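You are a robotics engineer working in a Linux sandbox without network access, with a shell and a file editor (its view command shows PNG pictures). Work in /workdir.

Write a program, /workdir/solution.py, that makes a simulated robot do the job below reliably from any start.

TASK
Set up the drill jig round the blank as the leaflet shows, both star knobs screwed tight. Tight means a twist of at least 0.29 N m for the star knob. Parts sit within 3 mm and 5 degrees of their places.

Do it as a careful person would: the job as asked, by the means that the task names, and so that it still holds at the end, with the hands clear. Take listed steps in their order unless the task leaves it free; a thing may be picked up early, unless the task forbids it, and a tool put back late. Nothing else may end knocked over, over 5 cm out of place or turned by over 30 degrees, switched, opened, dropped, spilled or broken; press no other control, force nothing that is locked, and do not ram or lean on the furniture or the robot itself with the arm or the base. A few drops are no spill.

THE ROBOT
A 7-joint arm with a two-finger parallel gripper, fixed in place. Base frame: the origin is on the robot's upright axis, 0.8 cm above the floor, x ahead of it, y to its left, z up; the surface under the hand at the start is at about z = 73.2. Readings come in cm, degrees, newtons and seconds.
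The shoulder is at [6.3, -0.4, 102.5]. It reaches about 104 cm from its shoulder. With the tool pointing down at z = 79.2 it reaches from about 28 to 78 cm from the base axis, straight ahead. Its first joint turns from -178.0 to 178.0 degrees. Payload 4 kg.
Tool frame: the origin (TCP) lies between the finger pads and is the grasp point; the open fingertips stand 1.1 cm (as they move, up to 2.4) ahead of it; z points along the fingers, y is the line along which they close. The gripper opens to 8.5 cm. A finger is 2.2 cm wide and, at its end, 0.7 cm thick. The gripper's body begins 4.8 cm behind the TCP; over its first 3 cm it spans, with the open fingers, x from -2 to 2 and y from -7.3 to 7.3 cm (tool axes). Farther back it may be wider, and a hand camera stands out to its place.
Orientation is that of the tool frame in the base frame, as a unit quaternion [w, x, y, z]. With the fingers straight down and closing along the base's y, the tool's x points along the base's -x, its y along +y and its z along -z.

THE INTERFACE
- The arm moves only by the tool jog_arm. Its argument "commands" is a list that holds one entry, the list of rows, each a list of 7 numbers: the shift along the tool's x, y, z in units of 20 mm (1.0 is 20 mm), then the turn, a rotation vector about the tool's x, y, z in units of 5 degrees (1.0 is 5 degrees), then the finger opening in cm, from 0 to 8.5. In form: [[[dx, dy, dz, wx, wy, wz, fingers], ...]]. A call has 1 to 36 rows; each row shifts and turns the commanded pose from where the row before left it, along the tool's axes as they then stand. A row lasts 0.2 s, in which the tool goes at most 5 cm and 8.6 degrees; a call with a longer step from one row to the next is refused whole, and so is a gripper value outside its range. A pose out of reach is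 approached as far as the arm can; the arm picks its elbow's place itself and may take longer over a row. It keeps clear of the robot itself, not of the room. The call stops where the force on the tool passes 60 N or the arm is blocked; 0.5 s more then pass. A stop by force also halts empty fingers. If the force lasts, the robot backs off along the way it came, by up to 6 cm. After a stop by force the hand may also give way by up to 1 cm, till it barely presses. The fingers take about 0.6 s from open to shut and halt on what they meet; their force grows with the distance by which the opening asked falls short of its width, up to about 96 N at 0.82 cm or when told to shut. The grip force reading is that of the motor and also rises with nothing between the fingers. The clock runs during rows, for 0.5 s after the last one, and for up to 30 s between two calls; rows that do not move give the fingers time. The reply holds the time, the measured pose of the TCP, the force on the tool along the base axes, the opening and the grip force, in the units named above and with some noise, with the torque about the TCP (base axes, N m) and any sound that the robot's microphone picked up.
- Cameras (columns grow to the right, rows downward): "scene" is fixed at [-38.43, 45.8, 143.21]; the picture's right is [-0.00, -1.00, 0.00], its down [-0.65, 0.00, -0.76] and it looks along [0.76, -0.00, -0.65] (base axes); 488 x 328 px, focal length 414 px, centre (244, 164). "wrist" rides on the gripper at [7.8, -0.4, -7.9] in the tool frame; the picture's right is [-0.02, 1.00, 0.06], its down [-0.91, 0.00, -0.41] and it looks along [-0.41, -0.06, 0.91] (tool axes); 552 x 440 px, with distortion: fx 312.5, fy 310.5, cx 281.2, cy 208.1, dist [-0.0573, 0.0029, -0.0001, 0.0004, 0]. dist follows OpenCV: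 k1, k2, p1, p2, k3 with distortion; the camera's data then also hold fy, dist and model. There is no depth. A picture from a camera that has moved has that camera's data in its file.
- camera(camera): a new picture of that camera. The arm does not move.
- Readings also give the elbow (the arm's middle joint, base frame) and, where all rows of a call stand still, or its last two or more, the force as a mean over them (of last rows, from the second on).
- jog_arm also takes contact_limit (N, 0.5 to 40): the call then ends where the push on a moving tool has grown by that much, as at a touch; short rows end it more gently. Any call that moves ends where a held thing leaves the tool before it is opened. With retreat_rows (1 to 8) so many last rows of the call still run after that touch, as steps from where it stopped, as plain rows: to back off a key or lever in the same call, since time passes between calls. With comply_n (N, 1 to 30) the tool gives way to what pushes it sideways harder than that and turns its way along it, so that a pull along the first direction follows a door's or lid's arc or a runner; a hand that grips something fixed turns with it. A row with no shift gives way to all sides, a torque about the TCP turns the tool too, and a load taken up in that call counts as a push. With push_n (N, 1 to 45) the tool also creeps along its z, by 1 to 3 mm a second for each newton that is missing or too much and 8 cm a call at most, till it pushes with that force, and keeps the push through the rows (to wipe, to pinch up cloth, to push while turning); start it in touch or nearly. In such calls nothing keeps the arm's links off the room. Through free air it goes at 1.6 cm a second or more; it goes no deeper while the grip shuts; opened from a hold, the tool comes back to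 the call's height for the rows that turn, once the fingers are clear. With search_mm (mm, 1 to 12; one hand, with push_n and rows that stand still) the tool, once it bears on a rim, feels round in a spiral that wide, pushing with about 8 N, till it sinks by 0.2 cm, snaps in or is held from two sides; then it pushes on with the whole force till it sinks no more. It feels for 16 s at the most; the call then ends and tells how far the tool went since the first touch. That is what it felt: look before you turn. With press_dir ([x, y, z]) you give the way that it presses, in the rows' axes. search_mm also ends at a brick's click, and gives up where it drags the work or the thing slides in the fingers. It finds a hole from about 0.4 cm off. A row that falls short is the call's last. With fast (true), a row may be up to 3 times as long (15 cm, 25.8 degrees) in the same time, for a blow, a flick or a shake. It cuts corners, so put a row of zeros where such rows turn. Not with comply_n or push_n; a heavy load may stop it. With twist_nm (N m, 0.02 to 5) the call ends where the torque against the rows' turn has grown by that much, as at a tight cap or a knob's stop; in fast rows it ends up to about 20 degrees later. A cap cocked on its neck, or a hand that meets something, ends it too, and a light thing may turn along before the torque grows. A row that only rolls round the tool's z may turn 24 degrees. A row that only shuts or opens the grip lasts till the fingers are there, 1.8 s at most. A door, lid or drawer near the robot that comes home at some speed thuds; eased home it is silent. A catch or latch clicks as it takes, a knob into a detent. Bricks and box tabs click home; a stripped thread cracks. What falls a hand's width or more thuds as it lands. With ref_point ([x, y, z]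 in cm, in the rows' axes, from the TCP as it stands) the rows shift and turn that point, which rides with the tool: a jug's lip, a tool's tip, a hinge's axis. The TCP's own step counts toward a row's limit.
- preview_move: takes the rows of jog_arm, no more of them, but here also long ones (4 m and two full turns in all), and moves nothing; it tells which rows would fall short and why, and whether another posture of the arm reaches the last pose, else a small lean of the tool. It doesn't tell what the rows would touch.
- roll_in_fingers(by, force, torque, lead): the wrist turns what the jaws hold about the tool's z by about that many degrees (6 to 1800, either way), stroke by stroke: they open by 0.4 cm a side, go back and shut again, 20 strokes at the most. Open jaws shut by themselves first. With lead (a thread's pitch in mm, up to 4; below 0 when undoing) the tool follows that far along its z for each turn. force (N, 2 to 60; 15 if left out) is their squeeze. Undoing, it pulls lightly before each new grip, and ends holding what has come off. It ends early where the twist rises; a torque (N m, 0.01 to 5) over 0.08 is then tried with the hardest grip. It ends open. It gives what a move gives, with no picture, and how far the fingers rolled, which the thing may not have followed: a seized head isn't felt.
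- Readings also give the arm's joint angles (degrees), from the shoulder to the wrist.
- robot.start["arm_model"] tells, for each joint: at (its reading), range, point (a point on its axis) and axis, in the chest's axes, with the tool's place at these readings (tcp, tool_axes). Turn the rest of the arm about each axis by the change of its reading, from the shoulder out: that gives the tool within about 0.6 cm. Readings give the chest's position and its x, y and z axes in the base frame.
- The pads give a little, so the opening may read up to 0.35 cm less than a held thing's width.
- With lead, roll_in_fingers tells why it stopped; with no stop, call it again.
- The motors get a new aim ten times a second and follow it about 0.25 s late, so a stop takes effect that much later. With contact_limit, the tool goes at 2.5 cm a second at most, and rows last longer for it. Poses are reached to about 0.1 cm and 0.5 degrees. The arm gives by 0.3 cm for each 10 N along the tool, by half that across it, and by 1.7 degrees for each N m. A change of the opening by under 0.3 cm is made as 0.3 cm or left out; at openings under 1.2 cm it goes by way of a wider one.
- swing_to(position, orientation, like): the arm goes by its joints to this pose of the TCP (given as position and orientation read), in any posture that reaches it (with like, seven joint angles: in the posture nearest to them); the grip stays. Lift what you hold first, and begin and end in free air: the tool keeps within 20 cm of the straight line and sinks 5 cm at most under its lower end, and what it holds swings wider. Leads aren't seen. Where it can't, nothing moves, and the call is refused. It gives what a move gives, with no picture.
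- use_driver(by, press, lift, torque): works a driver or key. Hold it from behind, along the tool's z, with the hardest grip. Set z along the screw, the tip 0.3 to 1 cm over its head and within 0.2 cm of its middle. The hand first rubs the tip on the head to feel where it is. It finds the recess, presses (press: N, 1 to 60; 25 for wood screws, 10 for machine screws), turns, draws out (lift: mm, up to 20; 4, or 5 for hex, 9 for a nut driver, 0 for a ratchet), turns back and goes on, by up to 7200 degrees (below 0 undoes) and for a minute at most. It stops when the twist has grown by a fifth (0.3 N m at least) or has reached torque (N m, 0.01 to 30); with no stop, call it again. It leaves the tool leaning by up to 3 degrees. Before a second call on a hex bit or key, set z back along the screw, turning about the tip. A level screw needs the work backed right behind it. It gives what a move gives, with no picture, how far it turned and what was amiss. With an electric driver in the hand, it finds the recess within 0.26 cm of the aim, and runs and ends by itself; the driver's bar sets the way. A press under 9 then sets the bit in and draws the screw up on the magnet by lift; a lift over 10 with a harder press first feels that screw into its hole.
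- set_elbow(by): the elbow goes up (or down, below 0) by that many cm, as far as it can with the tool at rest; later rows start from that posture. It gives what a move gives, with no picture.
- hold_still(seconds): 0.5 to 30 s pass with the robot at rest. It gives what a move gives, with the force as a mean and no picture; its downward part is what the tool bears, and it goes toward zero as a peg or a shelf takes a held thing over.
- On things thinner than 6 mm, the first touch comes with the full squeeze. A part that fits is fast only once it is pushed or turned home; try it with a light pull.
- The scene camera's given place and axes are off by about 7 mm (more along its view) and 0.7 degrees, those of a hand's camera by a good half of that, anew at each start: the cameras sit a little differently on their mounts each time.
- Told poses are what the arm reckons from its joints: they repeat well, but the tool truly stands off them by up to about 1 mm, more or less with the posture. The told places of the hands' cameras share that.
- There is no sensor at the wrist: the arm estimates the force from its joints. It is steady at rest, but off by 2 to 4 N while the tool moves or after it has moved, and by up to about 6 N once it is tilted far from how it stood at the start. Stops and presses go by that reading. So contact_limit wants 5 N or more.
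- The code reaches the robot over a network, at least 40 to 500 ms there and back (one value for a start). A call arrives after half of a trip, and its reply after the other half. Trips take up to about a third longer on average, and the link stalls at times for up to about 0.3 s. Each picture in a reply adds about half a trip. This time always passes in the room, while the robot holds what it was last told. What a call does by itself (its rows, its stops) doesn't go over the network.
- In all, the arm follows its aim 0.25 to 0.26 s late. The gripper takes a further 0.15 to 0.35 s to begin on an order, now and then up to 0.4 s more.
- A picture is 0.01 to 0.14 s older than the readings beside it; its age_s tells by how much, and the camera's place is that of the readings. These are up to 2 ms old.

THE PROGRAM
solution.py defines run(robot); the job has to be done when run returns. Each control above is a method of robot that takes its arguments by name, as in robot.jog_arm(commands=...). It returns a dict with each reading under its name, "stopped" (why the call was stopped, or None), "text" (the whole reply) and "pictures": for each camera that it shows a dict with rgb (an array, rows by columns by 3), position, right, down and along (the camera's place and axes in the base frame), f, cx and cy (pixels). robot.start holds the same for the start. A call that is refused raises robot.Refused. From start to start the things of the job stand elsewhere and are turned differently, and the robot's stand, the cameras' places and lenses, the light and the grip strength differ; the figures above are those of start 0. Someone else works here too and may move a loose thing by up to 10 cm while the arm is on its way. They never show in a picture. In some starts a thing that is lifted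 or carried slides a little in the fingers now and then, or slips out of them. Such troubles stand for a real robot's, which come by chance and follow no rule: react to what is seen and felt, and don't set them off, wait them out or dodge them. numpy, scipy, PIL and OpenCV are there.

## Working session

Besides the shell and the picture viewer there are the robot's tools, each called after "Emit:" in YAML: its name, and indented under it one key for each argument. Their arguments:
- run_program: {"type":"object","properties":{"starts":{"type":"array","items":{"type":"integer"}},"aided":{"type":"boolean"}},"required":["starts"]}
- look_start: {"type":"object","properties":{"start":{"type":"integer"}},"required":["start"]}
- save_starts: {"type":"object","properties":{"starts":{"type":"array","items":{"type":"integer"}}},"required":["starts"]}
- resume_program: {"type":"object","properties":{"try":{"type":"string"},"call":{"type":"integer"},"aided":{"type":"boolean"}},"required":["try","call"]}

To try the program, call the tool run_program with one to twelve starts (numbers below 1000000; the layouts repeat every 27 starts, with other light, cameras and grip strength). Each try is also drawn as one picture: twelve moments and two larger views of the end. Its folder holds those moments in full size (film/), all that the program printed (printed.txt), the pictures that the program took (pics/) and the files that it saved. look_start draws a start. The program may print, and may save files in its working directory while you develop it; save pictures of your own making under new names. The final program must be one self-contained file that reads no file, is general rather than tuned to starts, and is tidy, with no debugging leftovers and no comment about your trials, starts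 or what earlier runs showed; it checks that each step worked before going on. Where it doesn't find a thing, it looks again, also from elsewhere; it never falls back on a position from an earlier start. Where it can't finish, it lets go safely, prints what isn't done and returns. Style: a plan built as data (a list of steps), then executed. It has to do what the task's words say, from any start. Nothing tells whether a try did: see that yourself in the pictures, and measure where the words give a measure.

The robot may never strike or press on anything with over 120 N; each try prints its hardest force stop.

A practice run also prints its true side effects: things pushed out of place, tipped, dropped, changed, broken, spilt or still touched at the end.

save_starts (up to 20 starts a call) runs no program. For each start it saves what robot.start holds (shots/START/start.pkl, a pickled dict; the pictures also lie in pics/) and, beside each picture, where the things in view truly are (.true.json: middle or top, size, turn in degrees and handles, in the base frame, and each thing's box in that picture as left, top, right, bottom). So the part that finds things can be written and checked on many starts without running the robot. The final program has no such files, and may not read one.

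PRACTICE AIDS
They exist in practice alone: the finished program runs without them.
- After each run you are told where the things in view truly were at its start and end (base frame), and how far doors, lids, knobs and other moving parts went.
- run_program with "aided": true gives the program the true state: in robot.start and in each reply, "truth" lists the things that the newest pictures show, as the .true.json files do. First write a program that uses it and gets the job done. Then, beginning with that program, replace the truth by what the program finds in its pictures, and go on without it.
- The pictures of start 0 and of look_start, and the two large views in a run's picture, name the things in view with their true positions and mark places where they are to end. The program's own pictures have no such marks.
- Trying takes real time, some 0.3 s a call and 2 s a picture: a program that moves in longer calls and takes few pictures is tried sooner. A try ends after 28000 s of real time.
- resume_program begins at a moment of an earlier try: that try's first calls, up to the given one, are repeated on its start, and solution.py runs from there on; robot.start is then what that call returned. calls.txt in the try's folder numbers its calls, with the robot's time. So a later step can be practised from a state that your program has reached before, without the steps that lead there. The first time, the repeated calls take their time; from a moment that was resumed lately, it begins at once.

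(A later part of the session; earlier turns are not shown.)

```bash
cd /workdir && sed -n '729,733p;786,790p' runs/022_start152/log.txt | sed "s/J\[.*//; s/as was asked.*/STOP/; s/jog_//" | cut -c5-160; for f in runs/022*/log.txt; do awk -v f=$f '/^drag/{s=$0; sub(/ m[01].*/,"",s); d=1} d&&/inspect/{t=$0; sub(/.*=> <[a-z ]*/,"",t); sub(/ m[01].*/,"",t); g=$0; sub(/[^[]*/,"",g); sub(/ y.*/,"",g); print substr(f,15,3), substr(s,7), "aim", g, "got", t; d=0}' $f; done | awk '!/^152/ || c++<2'
```

```text
491 t1220  n17 g0.0  -> <[25.79 44.71 79.88] [59.9  -0.14  0.21]> F[0. 1. 2.] M[-0.15 -0.06 -0.15] op0.00/34    
492 t1226  n26 g0.0 {'contact_limit': 8} -> <[25.74 44.67 76.81] [60.   -0.14  0.21]> F[1. 1. 3.] M[-0.22  0.03 -0.02] op0.00/35  STOP
493 t1229  n12 g0.0 {'push_n': 12} -> <[24.15 45.29 76.81] [59.85  0.1  -0.06]> F[ 6. -1. 12.] M[-0.32 -0.21 -0.08] op0.00/37    
494 t1230  n1 g0.0  -> <[23.65 45.32 80.27] [59.9  -0.11 -0.2 ]> F[-1. -0.  4.] M[ 0.06 -0.3  -0.14] op0.00/35    
495 t1230  n1 g0.0  -> <[24.06 45.26 80.72] [59.9  -0.21 -0.14]> F[2. 0. 2.] M[-0.13  0.09 -0.15] op0.00/35    
530 t1333  n16 g0.0  -> <[25.72 44.73 79.7 ] [60.   -0.06 -0.1 ]> F[ 0. -0.  1.] M[-0.1  -0.09 -0.06] op0.00/35    
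531 t1339  n25 g0.0 {'contact_limit': 8} -> <[25.78 44.72 76.79] [60.   -0.06 -0.1 ]> F[-0.  1.  1.] M[-0.22 -0.11 -0.05] op0.00/35  STOP
532 t1342  n12 g0.0 {'push_n': 12} -> <[24.21 45.38 76.77] [59.85  0.44 -0.38]> F[ 8. -1. 11.] M[-0.23  0.12 -0.03] op0.00/36    
533 t1342  n1 g0.0  -> <[23.65 45.34 80.17] [59.84  0.16  0.04]> F[ 2. -0.  0.] M[ 0.    0.13 -0.05] op0.00/35    
534 t1343  n1 g0.0  -> <[24.17 45.36 80.82] [59.85  0.44 -0.38]> F[-1.  1. -1.] M[-0.2  -0.15 -0.19] op0.00/35    
101 blank [23.83 51.58 73.59] y116.1 t0.0 aim [22.27 53.14 73.59] got [22.33 53.46 73.59] y116.8 t0.0
101 bush plate [26.12 48.82 73.59] y122.1 t0.0 aim [24.57 50.37 73.59] got [24.78 50.6  73.59] y122.7 t0.0
101 bush plate [25.48 51.13 73.59] y118.5 t0.0 aim [23.58 52.23 73.59] got [24.01 52.29 73.59] y119.0 t0.0
101 bush plate [24.02 52.27 73.59] y119.0 t0.0 aim [24.59 50.15 73.59] got [24.48 50.97 73.59] y118.8 t0.0
101 bush plate [25.38 51.62 73.59] y118.7 t0.0 aim [23.26 52.19 73.59] got [23.57 52.57 73.59] y119.0 t0.0
101 bush plate [24.51 53.33 73.59] y118.9 t0.0 aim [23.94 51.2  73.59] got [24.04 51.75 73.59] y118.9 t0.0
101 bush plate [24.98 52.39 73.59] y118.0 t0.0 aim [22.86 52.96 73.59] got [23.18 53.11 73.59] y117.8 t0.0
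101 bush plate [26.06 49.12 73.59] y118.5 t0.0 aim [24.51 50.68 73.59] got [24.95 50.49 73.59] y118.9 t0.0
101 bush plate [25.79 51.14 73.59] y118.7 t0.0 aim [23.67 51.71 73.59] got [23.95 52.01 73.59] y118.9 t0.0
101 bush plate [24.78 52.67 73.59] y119.9 t0.0 aim [22.66 53.24 73.59] got [23.   53.39 73.59] y120.0 t0.0
101 bush plate [24.9  49.56 73.59] y120.4 t0.0 aim [23.8  51.46 73.59] got [23.94 51.64 73.59] y120.8 t0.0
101 bush plate [24.79 52.3  73.59] y116.2 t0.0 aim [22.67 52.87 73.59] got [23.14 53.08 73.59] y116.3 t0.0
101 bush plate [23.65 53.28 73.59] y118.9 t0.0 aim [22.09 51.73 73.59] got [22.64 52.36 73.59] y119.1 t0.0
122 blank [27.12 61.8  74.05] y135.0 t0.0 aim [25.21 62.9  74.05] got [25.24 62.94 74.05] y135.0 t0.0
122 bush plate [29.16 59.65 74.05] y137.3 t0.0 aim [27.03 60.22 74.05] got [27.32 60.45 74.05] y137.4 t0.0
151 bush plate [36.97 50.37 73.68] y141.3 t0.0 aim [35.06 51.47 73.68] got [35.47 51.49 73.68] y141.4 t0.0
151 bush plate [35.47 51.51 73.68] y141.4 t0.0 aim [33.57 52.61 73.68] got [33.89 52.66 73.68] y141.4 t0.0
151 bush plate [33.88 52.66 73.68] y141.4 t0.0 aim [31.97 53.76 73.68] got [32.21 53.85 73.68] y141.5 t0.0
151 bush plate [32.22 53.85 73.68] y141.4 t0.0 aim [33.78 52.3  73.68] got [33.8  52.5  73.68] y141.1 t0.0
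151 bush plate [34.35 53.34 73.68] y142.3 t0.0 aim [32.15 53.34 73.68] got [32.57 53.54 73.68] y142.3 t0.0
151 bush plate [32.9  54.25 73.68] y140.7 t0.0 aim [34.   52.35 73.68] got [33.91 52.67 73.68] y140.7 t0.0
151 bush plate [34.46 53.55 73.68] y141.6 t0.0 aim [32.33 52.98 73.68] got [32.45 53.15 73.68] y141.5 t0.0
151 bush plate [34.54 48.04 73.68] y145.4 t0.0 aim [32.98 49.59 73.68] got [33.2  49.39 73.68] y142.4 t0.0
151 bush plate [33.13 49.35 73.68] y142.0 t0.0 aim [31.58 50.91 73.68] got [31.88 50.74 73.68] y141.7 t0.0
151 bush plate [31.87 50.74 73.68] y141.7 t0.0 aim [32.44 52.86 73.68] got [32.39 52.69 73.68] y137.5 t0.0
151 bush plate [32.21 52.51 73.68] y136.4 t0.0 aim [31.11 50.61 73.68] got [31.26 50.86 73.68] y136.8 t0.0
151 bush plate [31.24 50.86 73.68] y136.8 t0.0 aim [32.79 52.41 73.68] got [32.19 52.01 73.68] y135.6 t0.0
151 bush plate [32.04 51.87 73.68] y136.6 t0.0 aim [30.94 49.96 73.68] got [31.   50.29 73.68] y136.8 t0.0
152 blank [30.04 60.82 73.34] y155.9 t0.0 aim [32.17 60.25 73.34] got [32.29 60.44 73.34] y154.3 t0.0
152 blank [34.91 59.84 73.34] y147.0 t0.0 aim [32.71 59.84 73.34] got [32.85 59.92 73.34] y147.4 t0.0
153 bush plate [37.21 38.14 74.18] y120.0 t0.0 aim [37.78 36.02 74.18] got [37.85 36.33 74.18] y119.9 t0.0
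153 bush plate [39.52 37.29 74.18] y120.9 t0.0 aim [38.95 35.17 74.18] got [39.03 35.43 74.18] y120.9 t0.0
153 bush plate [40.8  36.92 74.18] y124.4 t0.0 aim [40.23 34.8  74.18] got [40.42 35.03 74.18] y124.3 t0.0
155 blank [26.18 49.69 74.6 ] y118.6 t20.6 aim [24.63 51.24 74.6 ] got [26.15 49.75 74.61] y118.8 t20.8
156 blank [42.49 40.97 74.45] y122.8 t0.0 aim [43.06 38.85 74.45] got [43.24 39.18 74.45] y124.6 t0.0
156 blank [43.4  39.29 74.45] y123.9 t0.0 aim [44.5  37.38 74.45] got [44.51 37.91 74.45] y122.1 t0.0
156 blank [44.51 37.9  74.45] y122.1 t0.0 aim [45.08 35.78 74.45] got [45.37 35.93 74.45] y122.4 t0.0
156 blank [45.36 35.94 74.45] y122.3 t0.0 aim [45.36 33.74 74.45] got [45.49 34.07 74.45] y124.6 t0.0
156 bush plate [46.92 34.52 74.45] y123.4 t0.0 aim [47.49 32.4  74.45] got [46.93 34.47 74.45] y123.4 t0.0
156 bush plate [46.94 34.47 74.45] y123.4 t0.0 aim [47.51 32.35 74.45] got [47.41 33.6  74.45] y123.1 t0.0
156 bush plate [47.42 33.59 74.45] y123.1 t0.0 aim [47.99 31.47 74.45] got [47.91 32.49 74.45] y122.7 t0.0
156 bush plate [45.88 36.81 74.45] y121.8 t0.0 aim [43.97 37.91 74.45] got [45.15 37.41 74.45] y122.0 t0.0
156 bush plate [45.14 37.4  74.45] y122.0 t0.0 aim [43.58 38.96 74.45] got [45.11 37.45 74.45] y122.0 t0.0
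156 bush plate [45.09 37.47 74.45] y122.0 t0.0 aim [43.53 39.03 74.45] got [45.05 37.54 74.45] y122.0 t0.0
156 bush plate [45.05 37.52 74.45] y122.0 t0.0 aim [43.49 39.08 74.45] got [43.91 38.84 74.45] y122.4 t0.0
156 bush plate [43.92 38.85 74.45] y122.4 t0.0 aim [42.37 40.4  74.45] got [42.96 40.02 74.45] y122.8 t0.0
156 bush plate [48.56 40.26 74.45] y151.5 t0.0 aim [49.66 38.35 74.45] got [49.28 39.49 74.45] y151.3 t0.0
156 bush plate [49.28 39.49 74.45] y151.2 t0.0 aim [50.38 37.59 74.45] got [49.93 38.67 74.45] y151.0 t0.0
156 bush plate [50.68 39.8  74.45] y151.5 t0.0 aim [50.68 37.6  74.45] got [50.66 39.78 74.45] y151.4 t0.0
156 bush plate [50.67 39.77 74.45] y151.5 t0.0 aim [51.24 37.65 74.45] got [50.7  39.72 74.45] y151.4 t0.0
156 bush plate [50.68 39.71 74.45] y151.5 t0.0 aim [51.25 37.59 74.45] got [51.21 38.6  74.45] y151.1 t0.0
156 bush plate [51.62 39.31 74.45] y155.3 t0.0 aim [51.62 37.11 74.45] got [51.63 39.06 74.45] y155.4 t0.0
156 bush plate [51.64 39.05 74.45] y155.4 t0.0 aim [51.64 36.85 74.45] got [51.83 37.92 74.45] y156.8 t0.0
157 blank [39.44 48.93 73.83] y121.6 t0.0 aim [37.31 49.5  73.83] got [37.82 49.6  73.83] y120.9 t0.0
157 blank [40.02 51.07 73.83] y118.9 t0.0 aim [37.9  50.5  73.83] got [38.08 50.61 73.83] y124.0 t0.0
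157 bush plate [41.74 48.83 73.83] y119.0 t0.0 aim [40.18 47.27 73.83] got [40.71 47.82 73.83] y118.7 t0.0
157 bush plate [42.68 46.54 73.83] y117.0 t0.0 aim [40.48 46.54 73.83] got [41.28 46.68 73.83] y117.1 t0.0
157 bush plate [42.55 47.59 73.83] y118.7 t0.0 aim [40.64 46.49 73.83] got [41.13 46.81 73.83] y119.0 t0.0
157 bush plate [41.69 47.45 73.83] y119.3 t0.0 aim [41.12 45.33 73.83] got [41.24 45.88 73.83] y119.2 t0.0
163 bush plate [41.1  34.03 74.8 ] y147.7 t0.0 aim [42.66 32.47 74.8 ] got [42.48 32.86 74.8 ] y147.7 t0.0
163 bush plate [42.47 32.87 74.8 ] y147.7 t0.0 aim [44.03 31.31 74.8 ] got [43.87 31.73 74.8 ] y147.7 t0.0
```

```bash
cd /workdir && wc -l src/*.py && cat src/e_job.py
```

```text
  356 src/a_head.py
  534 src/b_vision.py
  199 src/c_arm.py
  224 src/d_bench.py
  437 src/e_job.py
 1750 total
# ---------------------------------------------------------------- the work

def top_grips(part, level):
    """Poses of the tool, with their cost, that take a part from its upper side."""
    kind = part.kind
    if kind.block:
        ways = product((0, 180), (0, -4, 4), (0, 3, -3, 7.5, -7.5) if kind is PLATE else (0, 3, -3), (kind.low,))
    else:
        ways = product(range(0, 360, 6), (0,), (0,), (kind.low, kind.face - .6) if kind is SPACER else (kind.low,))
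    for (azimuth, lean, slide, low), tilt in product(ways, range(-16 * bool(part.tip), 53, 4)):
        axes = part.axes @ hand_axes(azimuth, tilt, lean)
        spot = part.world(low * UP - slide * rot_z(azimuth)[:, 0])
        pose = Pose(spot - axes @ [-min(tilt, 15) / 30, 0, tip_reach(part.width)], axes)
        short = max(0, level + .12 - pose.world(hand_skin(part.width))[:, 2].min())
        yield abs(tilt) + 4 * abs(lean) + slide ** 2 + 12 * (low - kind.low), pose.raised(short)


def side_grips(part, level):
    """Poses of the tool, with their cost, that take a toppled round part by its head or by its two ends."""
    if part.endwise:
        spot = part.at + part.width / 2 * part.axes[:, 2]
        ways = [hand_axes(heading(part.axes[:, 2]) + side, tilt) for side, tilt in product((-90, 90), range(-48, 61, 4))]
    else:
        _, _, foot, top = part.kind.head
        spot = part.world(max((foot + top) / 2, top - 1) * UP)
        ways = [part.axes @ hand_axes(heading(part.axes[2]) + azimuth, tilt)
                for azimuth, tilt in product(range(0, 360, 10), range(24, 337, 4))]
    for axes in ways:
        if axes[2, 2] < -.3 and abs(axes[2, 1]) < .55:
            for depth, side in product((.9, .7, .55, .45, .35, .26), (0, .5, -.5, 1, -1)):
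                pose = Pose(spot - axes @ [side * (1.1 - depth), 0, tip_reach(part.width) - depth], axes)
                if min(pose.world(hand_skin(gap))[:, 2].min() for gap in (part.width, part.opening)) > level + .12:
                    yield arccos(-axes[2, 2]) / 3 + 30 * abs(axes[2, 1]) - 15 * depth, pose


class Fitter:
    """Carries out the steps of the plan."""

    def __init__(self, robot):
        self.arm = Arm(robot)
        self.bench = Bench(self.arm)
        self.tried = []     # the grips that have failed on the present part, counted from its middle

    def best_pose(self, options, part, rise, least, extra=lambda pose: 0):
        """The cheapest of (cost, pose) options round a part, counting the room for the hand; the pose may be None."""
        arm, rated, best = self.arm, [], (np.inf, None)
        points = self.bench.obstacles(part.at, skip=part)
        points = points[points[:, 2] > part.skin()[:, 2].min() + (-.3 if part.tip else max(part.kind.low, 0) + .3)]
        clutter = self.bench.clutter
        clutter = clutter[(norm(clutter - part.at) < 16) & (clutter[:, 2] > self.bench.level + (1 if part.kind.block else .6))]
        for cost, pose in options:
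            gap = hand_gaps(pose, points, part.opening, part.width).min(initial=9) if arm.reaches(pose, rise) else -9
            if gap > least:
                crowding = 25 * max(0, .9 - gap) ** 2 + 300 * max(0, -gap)
                crowding += 1.2 * np.sqrt(np.sum(hand_gaps(pose, clutter, part.opening) < .3))
                rated.append((cost + crowding + abs(arm.twist(pose)) / 30, pose))
        for cost, pose in sorted(rated, key=lambda option: option[0]):
            if cost < best[0]:
                best = min(best, (cost + extra(pose), pose), key=lambda option: option[0])
        return best

    def placing(self, held, target, rise, extra=lambda pose: 0):
        """The best pose of the tool that holds a part at a target, turned round the upright as its shape allows."""
        options = []
        for spin in range(0, 360, 180 if held.kind.block else 12):
            axes = rot_z(spin) @ target.axes @ held.axes.T
            options.append((0, Pose(target.middle - axes @ held.middle, axes)))
        return self.best_pose(options, target, rise, .1, extra)[1]

    def fits_in(self, held, step):
        """Whether a part held this way can go straight to its seat."""
        most = 9 if step.screw else 34 if held.kind.block else 18
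        return 180 - held.tip < most and self.placing(held, self.bench.seat(step), step.clear * held.scale) is not None

    @staticmethod
    def resting(held):
        """The attitude in which a held part can be put on the table: upright, else lying, else on its head; or None."""
        sideways = turn([0, 90, 0]) @ rot_z(-heading(held.axes[2]))
        for axes in [np.eye(3)] if held.kind.block else [np.eye(3), sideways, np.diag([1., -1, -1])]:
            up = axes[2] @ held.axes.T
            fall = .7 if held.kind is WASHER or axes is sideways else -.05
            if min(held.skin() @ up) < min(hand_skin(held.width) @ up) + fall and up[2] < -.35:
                return axes
        return None

    def choose_grip(self, part, step, room):
        """The grip on a loose part that needs the fewest changes on the way to its seat; None if none has that room."""
        def repeats(pose):
            return sum((pose.axes[:, 1] @ old.axes[:, 1]) ** 4 for old in self.tried
                       if not part.kind.block or norm(pose.backed(-2).at - part.middle - old.backed(-2).at) < 2)

        def detour(pose):
            held = pose.take(part)
            if self.fits_in(held, step):
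                return 0
            axes = self.resting(held)
            if axes is None:
                return np.inf
            return 80 - 60 * axes[2, 2] + .7 * max(0, arccos(-axes[2] @ held.axes[2]) - 45)

        grips = top_grips if part.tip < 40 or part.kind.block else side_grips
        ends = (False, True) if grips is side_grips and 50 < part.tip < 130 else (False,)
        options = []
        for part.play, part.endwise in product((1.3, .7), ends):
            ways = ((cost + 40 * repeats(pose), pose) for cost, pose in grips(part, self.bench.level))
            cost, pose = self.best_pose(ways, part, 3, room, detour)
            options.append((cost - 30 * part.play + 40 * part.endwise, pose, part.play, part.endwise))
        _, pose, part.play, part.endwise = min(options, key=lambda option: option[0])
        return pose

    def drag(self, part):
        """Slide a hemmed-in part away from its neighbours, with the shut fingertips on its top."""
        def crowding(shift):
            known, other = (np.sum((2.5 - part.distance(points - shift)).clip(0) ** 2)
                            for points in (bench.obstacles(top), bench.clutter))
            return 10 * known + other + norm(top + shift - arm.shoulder) + 1e4 * (bench.table.margin(top + shift) < 3)

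        arm, bench, top = self.arm, self.bench, np.array([*part.middle[:2], part.skin()[:, 2].max()])
        bench.loose.remove(part)
        shift = min((rot_z(angle) @ [2.2, 0, 0] for angle in range(0, 360, 15)), key=crowding)
        ways = [(tilt, Pose(top, hand_axes(azimuth, tilt)).backed(tip_reach(0)))
                for azimuth, tilt in product(range(0, 360, 15), range(0, 41, 5))]
< truncated lines 175-177 >
...ble(f"the {part.kind.name} cannot be reached")
        arm.fingers = 0
        bench.travel(pose.raised(3))
        arm.lower(pose.at[2] - top[2] + part.middle[2], 8)
        arm.push(12, np.outer([0] * 4 + [1] * 8, [*shift @ arm.pose.axes / 16, 0, 0, 0]))
        arm.rise(4, stride=4.5)
        bench.loose.append(bench.inspect(replace(part, at=part.at + shift)))

    def pick(self, part, pose):
        """Look at a loose part once more and take it."""
        arm, bench = self.arm, self.bench
        arm.fingers = WIDE if part.kind.block else part.opening + 1
        bench.travel(arm.within_reach(pose.raised(4.5)))
        seen = bench.refind(part, arm.look())
        bench.loose.remove(part)
        if not seen:
            raise Trouble(f"the {part.kind.name} is not where it was")
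        change = rot_z(wrap(seen.yaw - part.yaw, 180) if part.kind.block else 0)
        pose = Pose(seen.at + change @ (pose.at - part.at), change @ pose.axes)
        arm.fingers = seen.opening
        self.tried.append(Pose(pose.at - seen.middle, pose.axes))
        arm.touches(pose.raised(3), 12, stride=.4)
        if arm.touches(pose, 12, stride=.4) and arm.pose.at[2] > pose.at[2] + .3:
            raise Trouble(f"the fingers met something on their way to the {part.kind.name}")
        self.close_on(seen)
        self.tried.clear()

    def close_on(self, part):
        """Shut the fingers, which centre the part and square it to the pads."""
        arm = self.arm
        arm.grip(0)
        if not -.45 < arm.opening - part.width < .3:
            raise Trouble(f"the fingers missed the {part.kind.name}")
        held = arm.pose.take(part)
        _, breadth, axis = held.axes.T
        across = breadth if part.kind.block else axis if part.endwise else [0, 1, 0] - axis[1] * axis
        square = np.degrees(np.cross(across * np.sign(across[1]) / norm(across), [0, 1, 0]))
        arm.held = held.posed(held.middle * [1, 0, 1], turn(square) @ held.axes)

    def set_down(self):
        """Put the held part on a free spot: upright if the grip allows, else lying square to the robot."""
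        def blocked(points):
            return np.any(relief(points) > np.maximum(points[:, 2] - .3, bench.level))

        def awkwardness(pose):
            if blocked(pose.world(np.vstack([hand_skin(held.opening), held.skin()]))):
                return np.inf
            if target.tip != 90 or not choosy:
                return 0
            regrip = Pose(target.middle, hand_axes(heading(-pose.carry(held).axes[:, 2]), 52)).backed(2.4)
            askew = abs(abs(arm.twist(regrip)) - 70)
            easy = askew < 30 and arm.reaches(regrip, 3) and not blocked(regrip.world(hand_skin(held.opening)))
            return askew if easy else np.inf

        arm, bench, held = self.arm, self.bench, self.arm.held
        axes, relief = self.resting(held), bench.relief(.5)
        for choosy, spot in product((True, False), bench.free_spots(held.size)):
            target = held.posed(spot, np.eye(3) if axes is None else axes)
            if held.kind.block:
                target = held.posed(spot, rot_z(arm.bearing(spot)))
            target.at[2] += bench.level - target.skin()[:, 2].min()
            pose = self.placing(held, target, 3, awkwardness)
            if pose:
                break
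        else:
            raise Trouble(f"there is no free spot for the {held.kind.name}")
        bench.carry(pose.raised(1))
        arm.lower(pose.at[2] - .3, 6, stride=.1)
        arm.release()
        arm.rise(4, stride=1)
        part = bench.inspect(pose.carry(held)) if target.tip else pose.carry(held)
        if part.kind is PIN and part.axes[:, 2] @ pose.carry(held).axes[:, 2] < -.5:
            part = part.flipped()
        if part.match > .45:
            bench.loose.append(part)

    def see_held(self, view):
        """Find how the part sits in the fingers and tell whether it was seen. Only a large one shows a slide downward."""
        held = view.tool.carry(self.arm.held)
        block, lobes = held.kind.block, held.kind.lobes
        slack = [.5, .06, .4, .3, 4, .7] if block else [.4, .05, 0, 0, 0, 4 * bool(lobes)]
        tries = [fit(replace(held, at=held.at + view.tool.axes @ [x, 0, z]), [view], slack,
                     (12, 7, 4, 2) if block else (8, 5, 3, 2), frame=view.tool.axes)
                 for x in (0, -.45, .45) for z in ((0, .4, .8) if block else (0,))]
        best = max(tries, key=lambda body: body.match - norm(body.at - held.at) / 10)
        if best.match > .35:
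            self.arm.held = view.tool.take(best)
        return best.match > .35

    def aligned(self, target):
        """The nearest pose of the tool with the held part upright in a target's place."""
        held = self.arm.pose.carry(self.arm.held)
        lean = np.degrees(np.cross(held.axes[:, 2], UP))
        change = turn(lean * (norm(lean) > (0 if held.kind.block else 2)))
        if held.kind.block:
            change = rot_z(wrap(target.yaw - held.yaw, 180)) @ change
        return Pose(target.at + change @ (self.arm.pose.at - held.at), change @ self.arm.pose.axes)

    def insert(self, step):
        """Bring the held part over its seat, feel it in and push it home."""
        arm, bench = self.arm, self.bench
        entry, clear = step.entry * bench.base.scale, step.clear * bench.base.scale
        for attempt in range(5):
            pose = self.placing(arm.held, bench.seat(step), clear,
                                lambda pose: step.screw * max(0, 35 - arm.twist(pose)) / 10)
            if not pose:
                raise Trouble(f"the {step.kind.name} cannot be put in as it is held")
            (arm.move if attempt else bench.carry)(pose.raised(clear))
            view = arm.look()
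            if not self.see_held(view) and attempt > 1:
                break
            bench.track_jig(view)
            goal = self.aligned(bench.seat(step))
            home, rim = goal.at[2], goal.at[2] + entry
            arm.move(goal.raised(clear - .2), stride=1)
            arm.lower(rim - min(entry, 1.2), 8)
            if arm.pose.at[2] > rim + .25 and not step.kind.block and not attempt:
                arm.held.at += (arm.pose.at[2] - rim) * UP
            elif step.screw:
                if self.start_thread():
                    return
            else:
                if step.press_fit:
                    arm.bear_down(rim - .4, 24)
                if arm.pose.at[2] > rim - .28:
                    arm.push(10, np.zeros((4, 6)), search_mm=3 + attempt)
                if arm.pose.at[2] < rim - (.05 if attempt > 1 else .2):
                    arm.lower(home - 1, 12)
                    if step.press_fit or arm.pose.at[2] > home + .3:
                        arm.bear_down(home, 42 if step.press_fit else 18 + 4 * attempt)
                if arm.pose.at[2] < (rim - .3 if step.press_fit else home + max(.55, entry / 3)):
                    return
            arm.rise(home + clear - arm.pose.at[2], stride=.6)
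        raise Trouble(f"the {step.kind.name} does not go in")

    def start_thread(self):
        """Turn the held knob onto its stud; tell whether it then resists a light pull."""
        arm = self.arm
        arm.push(8, np.tile([0, 0, 0, 0, 0, min(2, (arm.joints[6] + 165) / 100)], (20, 1)))
        height = arm.pose.at[2]
        arm.rise(.1)
        arm.touches(arm.pose.raised(1.1), 5, stride=.06)
        return arm.pose.at[2] < height + .15

    def tighten(self, step):
        """Screw the knob down its stud till it is snug, then wrench it tight."""
        arm, snug = self.arm, False
        for _ in range(40):
            self.straddle(step)
            if snug and self.wrench() > TIGHT:
                return
            snug = not snug and arm.note(arm.robot.roll_in_fingers(by=1080, force=20, torque=SNUG, lead=PITCH))["stopped"]
        raise Trouble("the star knob does not get tight")

    def straddle(self, step):
        """Look whether the turning has shifted the jig, and centre the open fingers on the knob."""
        arm = self.arm
        arm.fingers = self.bench.seat(step).opening
        arm.move(arm.plumb(self.bench.seat(step).top + 4 * UP, 2), stride=4.5)
        self.bench.track_jig(arm.look())
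        seat = self.bench.seat(step)
        ahead = tip_reach(seat.width) - 1.15 * seat.scale
        arm.move(arm.plumb(seat.top + 3 * UP, ahead))
        arm.touches(arm.plumb(seat.top, ahead), 12, stride=.5)

    def wrench(self):
        """Turn the knob by small steps and tell the twist it takes. Bearing on it keeps the jig from turning along."""
        arm, twists = self.arm, []
        if arm.joints[6] < -110:
            arm.jog(np.tile([0, 0, 0, 0, 0, -4], (3, 1)))
        arm.grip(0)
        arm.push(30, np.zeros((6, 6)))
        for count in range(1, 19):
            twists.append(arm.push(30, np.outer([1, 0, 0], [0, 0, 0, 0, 0, .4]))["moment"][2])
            twist = sum(twists[-4:]) / 4
            if twist > 1.4 * TIGHT or (count > 7 and twist < .4 * TIGHT):
                break
        arm.release()
        arm.move(arm.plumb(arm.pose.at + 3 * UP, 0))
        return twist

    def press(self, step):
        """Press a part home with the fingertips flat on its face; tell how high it then stands over its seat."""
        arm, seat = self.arm, self.bench.seat(step)
        opening = {PIN: 1.1, SPACER: 1.4, WASHER: 1.4}.get(step.kind, 0) * seat.scale
        pose = arm.plumb(seat.top, tip_reach(opening))
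        for clear in (.75, 1.3, step.entry + .5):
            arm.move(pose.raised(clear), stride=1)
            arm.grip(opening)
            if arm.opening < opening + .3:
                break
            arm.grip(seat.opening)
        arm.lower(pose.at[2] - .8, 8)
        arm.bear_down(pose.at[2] - .35, 44)
        height = arm.pose.at[2] - pose.at[2]
        if step.kind is PIN:
            self.check_tip(seat)
        arm.grip(seat.opening)
        return height

    def check_tip(self, pin):
        """Feel that a pin's thin end is the upper one."""
        self.arm.grip(0)
        if .87 < self.arm.opening / pin.scale < 1.2:
            self.arm.grip(pin.opening)
            self.bench.loose.append(pin.flipped())
            raise Trouble("the locating pin is upside down")

    def proud(self, step):
        """Rise, and tell how high a part stands over its seat."""
        self.arm.rise(max(step.entry, 2) + 2)
        view = self.arm.look()
        self.bench.track_jig(view)
        seat = self.bench.seat(step)
        tries = [fit(replace(seat, at=seat.at + height * UP, axes=rot_z(seat.yaw + spin)), [view],
                     [.04, .04, .4, 0, 0, 10 if seat.kind.lobes else .3], (6, 4, 2), self.bench.jig())
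                 for height in np.arange(0, min(step.entry, 2) + .1, .3)
                 for spin in range(0, 60 if seat.kind.lobes else 1, 15)]
        best = max(tries, key=lambda body: body.match)
        if best.match < .45 or norm((best.at - seat.at)[:2]) > .3:
            raise Trouble(f"the {step.kind.name} is not in its seat")
        return best.at[2] - seat.at[2]

    def on_seat(self, part, step):
        """Whether a loose part happens to stand in a step's seat, or right over it."""
        seat = self.bench.seat(step)
        askew = max(part.tip, abs(wrap(part.yaw - seat.yaw, 180))) > 3 if part.kind.block else part.tip > 18
        return part.kind is step.kind and not askew and norm((part.middle - seat.at)[:2]) < .35

    def hover(self, step):
        """Bring the open fingers over a seat."""
        seat = self.bench.seat(step)
        _, pose = self.best_pose(top_grips(seat, self.bench.level), seat, 1, -.3)
        if not pose:
            raise Trouble(f"the seat of the {step.kind.name} cannot be reached")
        self.arm.fingers = seat.opening
        self.bench.travel(pose.raised(1))

    def fetch(self, step):
        """Get a part for a step into a grip that suits its seat, or else hover over the one that is there."""
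        arm, bench, dragged = self.arm, self.bench, False
        for _ in range(7):
            parts = [body for body in bench.loose if body.kind is step.kind
                     and not any(self.on_seat(body, other) for other in PLAN if other is not step)]
            if not parts:
                raise Trouble(f"no {step.kind.name} is in sight")
            part = min(parts, key=lambda body: (not self.on_seat(body, step), not body.tip, bench.base.distance(body.at)))
            if self.on_seat(part, step):
                bench.loose.remove(part)
                self.hover(step)
                return
            pose = self.choose_grip(part, step, 0 if part.kind.block and not dragged else -.8)
            if not dragged and (not pose or len(self.tried) > 1):
                dragged = True
                self.drag(part)
            elif pose:
                self.pick(part, pose)
                if self.fits_in(arm.held, step):
                    return
                self.set_down()
            else:
                break
        raise Trouble(f"no grip suits the {step.kind.name}")

    def attempt(self, step):
        """Put a part in, and check its height by sight or, where that leaves a doubt, by touch."""
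        self.fetch(step)
        if self.arm.held:
            self.insert(step)
            self.arm.release()
        for again in range(3):
            if step.screw:
                self.tighten(step)
            height = self.press(step) if step.press_fit or (again and not step.screw) else self.proud(step)
            if -.3 < height < .2:
                return
        raise Trouble(f"the {step.kind.name} is {height:+.1f} cm off its height")

    def let_go(self):
        """Put down whatever is held and lift the open hand clear."""
        arm = self.arm
        for _ in range(2):
            with suppress(Trouble, arm.robot.Refused):
                if arm.held:
                    self.set_down()
        with suppress(Trouble, arm.robot.Refused):
            if arm.fingers == 0:
                arm.release()
            arm.rise(max(0, self.bench.level + 18 - arm.pose.at[2]), stride=2)

    def carry_out(self, step):
        """Do a step; after a trouble, look the table over and try again."""
        for again in range(8):
            try:
                if again or not self.bench.table:
                    self.bench.survey()
                self.attempt(step)
                self.bench.done.append(step)
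                return True
            except (Trouble, self.arm.robot.Refused) as trouble:
                print(f"Picture {step.panel} of the leaflet: {trouble}.")
                self.let_go()
        return False


def run(robot):
    fitter = Fitter(robot)
    for step in PLAN:
        if not fitter.carry_out(step):
            print("Stopped. Not fitted:", ", ".join(left.kind.name for left in PLAN[PLAN.index(step):]))
            return
    fitter.let_go()
    print("The jig is set up and both knobs are tight.")
```

```bash
cd /workdir && cat src/c_arm.py && sed -n 125,135p src/e_job.py
```

```text
# ---------------------------------------------------------------- the arm

WRIST = ((3.9, -7.5), (4.8, -13))   # its radius behind a z of the tool
BUMPS = (((8.3, 0, -9), 3), ((6, 3, -13.5), 2.4), ((6, -3, -13.5), 2.4), ((-3.6, 0, -9.3), 2.8))  # balls round the cameras and a plug


def hand_axes(azimuth, tilt=0., lean=0.):
    """Fingers down, the camera toward the azimuth; tilt swings the fingers that way, lean across it."""
    return Rotation.from_euler("ZYX", [azimuth, -tilt, lean + 180], degrees=True).as_matrix()


def hand_angles(axes):
    azimuth, pitch, roll = Rotation.from_matrix(axes).as_euler("ZYX", degrees=True)
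    return np.array([azimuth, -pitch, wrap(roll - 180)])


def hand_boxes(opening):
    """The gripper as boxes in the tool's frame: half their size in x and y, and their front in z."""
    pad, tip = opening / 2, tip_reach(opening)
    return ((1.1, pad + .75, tip), (1.1, pad + 1.4, tip - .8), (1.1, pad + 2.2, tip - 2.2),
            (2, pad + 3.2, tip - 3.6), (2, pad / 2 + 5.2, -3.6), (2, pad / 4.5 + 6.4, -5))


@cache
def hand_skin(opening):
    """Points on the hand, in the tool's frame."""
    points = [[i * x, j * y, z] for x, y, z in hand_boxes(opening) for i in (-1, 0, 1) for j in (-1, 1)]
    points += product((-2, 2), np.arange(-4.5, 5, 1.8), (-4.8, -7))
    rings = [ring((z - back) * UP, radius) for radius, z in WRIST for back in (0, 2.5, 5)]
    rings += [ring(centre + size * np.sin(a) * UP, size * np.cos(a)) for centre, size in BUMPS for a in (.2, .8, 1.3)]
    return np.vstack([points, np.vstack(rings)[::7, :3]])


def hand_gaps(pose, points, opening, width=None):
    """How far points are from the hand, with its fingers anywhere between an opening and a width."""
    p = pose.local(points)
    x, y, z = np.abs(p[:, 0]), np.abs(p[:, 1]), p[:, 2]
    between = np.minimum((width or opening) / 2 - y, z + 5)
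    gaps = [np.max([x - half, y - far, z - front, -8.8 - z, between], 0) for half, far, front in hand_boxes(opening)]
    gaps += [np.maximum(np.hypot(x, y) - radius, z - front) for radius, front in WRIST]
    return np.min(gaps + [norm(p - centre) - size for centre, size in BUMPS], 0)


class Arm:
    """Moves the tool and keeps what it holds, in the tool's frame."""

    def __init__(self, robot):
        self.robot, self.held, self.fingers = robot, None, WIDE
        self.note(robot.start)
        self.mount = Mount(robot.start, robot.start["pictures"]["wrist"])
        model = robot.start["arm_model"]
        joints = np.array(model["point"])
        self.shoulder = np.array([*joints[0, :2], joints[1, 2]]) + robot.start["chest position"]
        self.upper, self.fore, self.hand = norm(np.diff([*joints[1::2], model["tcp"]], axis=0))

    def note(self, reading):
        self.pose, self.opening, self.joints = tool_pose(reading), reading["opening"], reading["joint angles"]
        if self.held and (self.opening < self.held.width - .7 or "left the tool" in reading["text"]):
            name, self.held = self.held.kind.name, None
            raise Trouble(f"the {name} left the fingers")
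        return reading

    def bearing(self, point):
        return heading(point - self.shoulder)

    def overreach(self, pose):
        return norm(pose.backed(self.hand).at - self.shoulder) - (self.upper + self.fore - .8)

    def twist(self, pose):
        """How far the camera is turned from pointing away from the robot."""
        return wrap(heading(pose.axes[:, 0]) - self.bearing(pose.at))

    def cramp(self, pose):
        """By how many degrees a joint would go too far, or the wrist be too straight, with the elbow up."""
        wrist = pose.backed(self.hand).at - self.shoulder
        upper, fore, span = self.upper, self.fore, norm(wrist)
        shoulder = arccos(wrist[2] / span) - arccos((upper ** 2 + span ** 2 - fore ** 2) / (2 * upper * span))
        elbow = arccos((span ** 2 - upper ** 2 - fore ** 2) / (2 * upper * fore))
        under, _, forearm = (rot_z(heading(wrist)) @ turn([0, shoulder + elbow, 0])).T @ pose.axes
        return max(6 - shoulder, elbow - 139, arccos(forearm[2]) - 111, arccos(under[2]) - 84, abs(heading(forearm)) - 150)

    def reaches(self, pose, rise=0.):
        near = max(self.overreach(pose), self.overreach(pose.raised(rise))) <= 0
        return near and abs(self.twist(pose)) < 125 and self.cramp(pose) < -5

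    def within_reach(self, pose):
        """The pose, tilted less and drawn toward the robot as far as need be."""
        while self.cramp(pose) > 0 and pose.axes[2, 2] > -.99:
            pose = Pose(pose.at, turn(2 * np.cross(UP, pose.axes[:, 2])) @ pose.axes)
        while self.overreach(pose) > 0:
            pose = Pose(pose.at - .2 * rot_z(self.bearing(pose.at))[:, 0], pose.axes)
        return pose

    def plumb(self, point, ahead):
        """The pose with a point so far ahead of the TCP, the hand turned as now and as upright as the reach allows."""
        level, upright = rot_z(self.bearing(point))[:, 1], hand_axes(heading(self.pose.axes[:, 0]))
        poses = [Pose(point, turn(-tilt * level) @ upright).backed(ahead) for tilt in np.arange(0, 20, .5)]
        return next((pose for pose in poses if self.overreach(pose) < 0), poses[-1])

    def path(self, goals, stride):
        """Poses a row apart that lead through the goals, turning the way that the last joint allows."""
        def numbers(pose):
            azimuth = self.bearing(pose.at) + middle + wrap(self.twist(pose) - middle)
            return np.array([*pose.at, azimuth, *hand_angles(pose.axes)[1:]])

        middle, poses = np.clip(wrap(self.twist(self.pose) - self.joints[6]), -40, 40), [self.pose]
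        for goal in goals:
            a, b = numbers(poses[-1]), numbers(goal)
            count = int(max(norm((b - a)[:3]) / stride, np.abs(b - a)[3:].sum() / 8.2)) + 1
            poses += [Pose(x[:3], hand_axes(*x[3:])) for x in np.linspace(a, b, count + 1)[1:]]
        return poses

    def jog(self, rows, **options):
        rows = [[*map(float, row), float(self.fingers)] for row in rows]
        return self.note(self.robot.jog_arm(commands=[rows], **options))

    def follow(self, goals, stride, **options):
        """Go through poses; tell why the tool was stopped, if it was."""
        poses = self.path(goals, stride)
        rows = [[*a.local(b.at) / 2, *Rotation.from_matrix(a.axes.T @ b.axes).as_rotvec(degrees=True) / 5]
                for a, b in zip(poses, poses[1:])]
        stops = (self.jog(rows[first:first + 36], **options)["stopped"] for first in range(0, len(rows), 36))
        return next(filter(None, stops), None)

    def move(self, *goals, stride=4.):
        """Go through poses in free air. After a push the arm's aim lies deeper than the tool, which takes a second go."""
        for rest in (goals, goals[-1:]):
            stopped = self.follow(rest, stride)
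            if stopped:
                raise Trouble(f"the arm {stopped}")
            if not .4 < norm(self.pose.at - goals[-1].at) < 4.5:
                break
        if norm(self.pose.at - goals[-1].at) > .7:
            raise Trouble("the arm fell short of its goal")

    def touches(self, goal, force, stride=.14):
        """Go to a pose; tell whether a push of that force ended the move."""
        stride = max(stride, norm(goal.at - self.pose.at) / 35)
        return bool(self.follow([goal], stride, contact_limit=force))

    def lower(self, height, force, stride=.14):
        """Go straight down to a height, or till the push has grown to a force."""
        self.touches(self.pose.raised(height - self.pose.at[2]), force, stride)

    def nudge(self, shift):
        return self.jog(np.tile([*shift @ self.pose.axes / 4, 0, 0, 0], (2, 1)))

    def bear_down(self, height, force):
        """Press down to a height or up to a force, steering against the arm's sideways give; then ease off."""
        start = aim = self.pose.at
        for _ in range(28):
            shift = (start - self.pose.at) * [1, 1, 0] - rot_z(self.bearing(start)) @ [.04, 0, .22]
            reading, aim = self.nudge(shift), aim + shift
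            if reading["stopped"]:
                return
            if self.pose.at[2] < height or reading["wrist_force"][2] > force:
                break
        self.nudge(self.pose.at - aim)

    def rise(self, distance, stride=1.5):
        self.move(self.within_reach(self.pose.raised(distance)), stride=stride)

    def push(self, force, rows, **options):
        """Press straight down during rows."""
        return self.jog(rows, push_n=force, press_dir=(-UP @ self.pose.axes).tolist(), **options)

    def right_elbow(self):
        """Bring the elbow back up if it has wandered sideways."""
        if abs(self.joints[2]) > 30:
            with suppress(self.robot.Refused):
                self.note(self.robot.set_elbow(by=30))

    def unfold(self):
        """If the shoulder or the wrist is folded over to its other side, draw the hand in, high up, and swing it back."""
        bearing = float(self.bearing(self.pose.at))
        if abs(wrap(self.joints[0] - bearing)) > 90 or self.joints[5] < 0:
            pose = Pose(self.shoulder + rot_z(bearing) @ [36, 0, 3], hand_axes(bearing))
            self.right_elbow()
            self.follow([pose], 4)
            orientation = np.roll(Rotation.from_matrix(pose.axes).as_quat(), 1).tolist()
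            self.note(self.robot.swing_to(position=pose.at.tolist(), orientation=orientation, like=[bearing, 12, 0, 90, 0, 78, 0]))

    def grip(self, opening):
        self.fingers = min(opening, WIDE)
        self.jog(np.zeros((1, 6)))

    def release(self):
        self.held = None
        self.grip(self.opening + 1.1)

    def look(self):
        return View(self.robot.camera(camera="wrist")["pictures"]["wrist"], self.mount, self.opening)

    def viewpoint(self, target, distance, azimuth, tilt):
        """The pose whose camera has a point in the middle of its picture."""
        axes = hand_axes(azimuth, tilt)
        return Pose(target - axes @ (distance * self.mount.axes[:, 2] + self.mount.at), axes)


            raise Trouble(f"the {part.kind.name} cannot be reached")
        arm.fingers = 0
        bench.travel(pose.raised(3))
        arm.lower(pose.at[2] - top[2] + part.middle[2], 8)
        arm.push(12, np.outer([0] * 4 + [1] * 8, [*shift @ arm.pose.axes / 16, 0, 0, 0]))
        arm.rise(4, stride=4.5)
        bench.loose.append(bench.inspect(replace(part, at=part.at + shift)))

    def pick(self, part, pose):
        """Look at a loose part once more and take it."""
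        arm, bench = self.arm, self.bench
```

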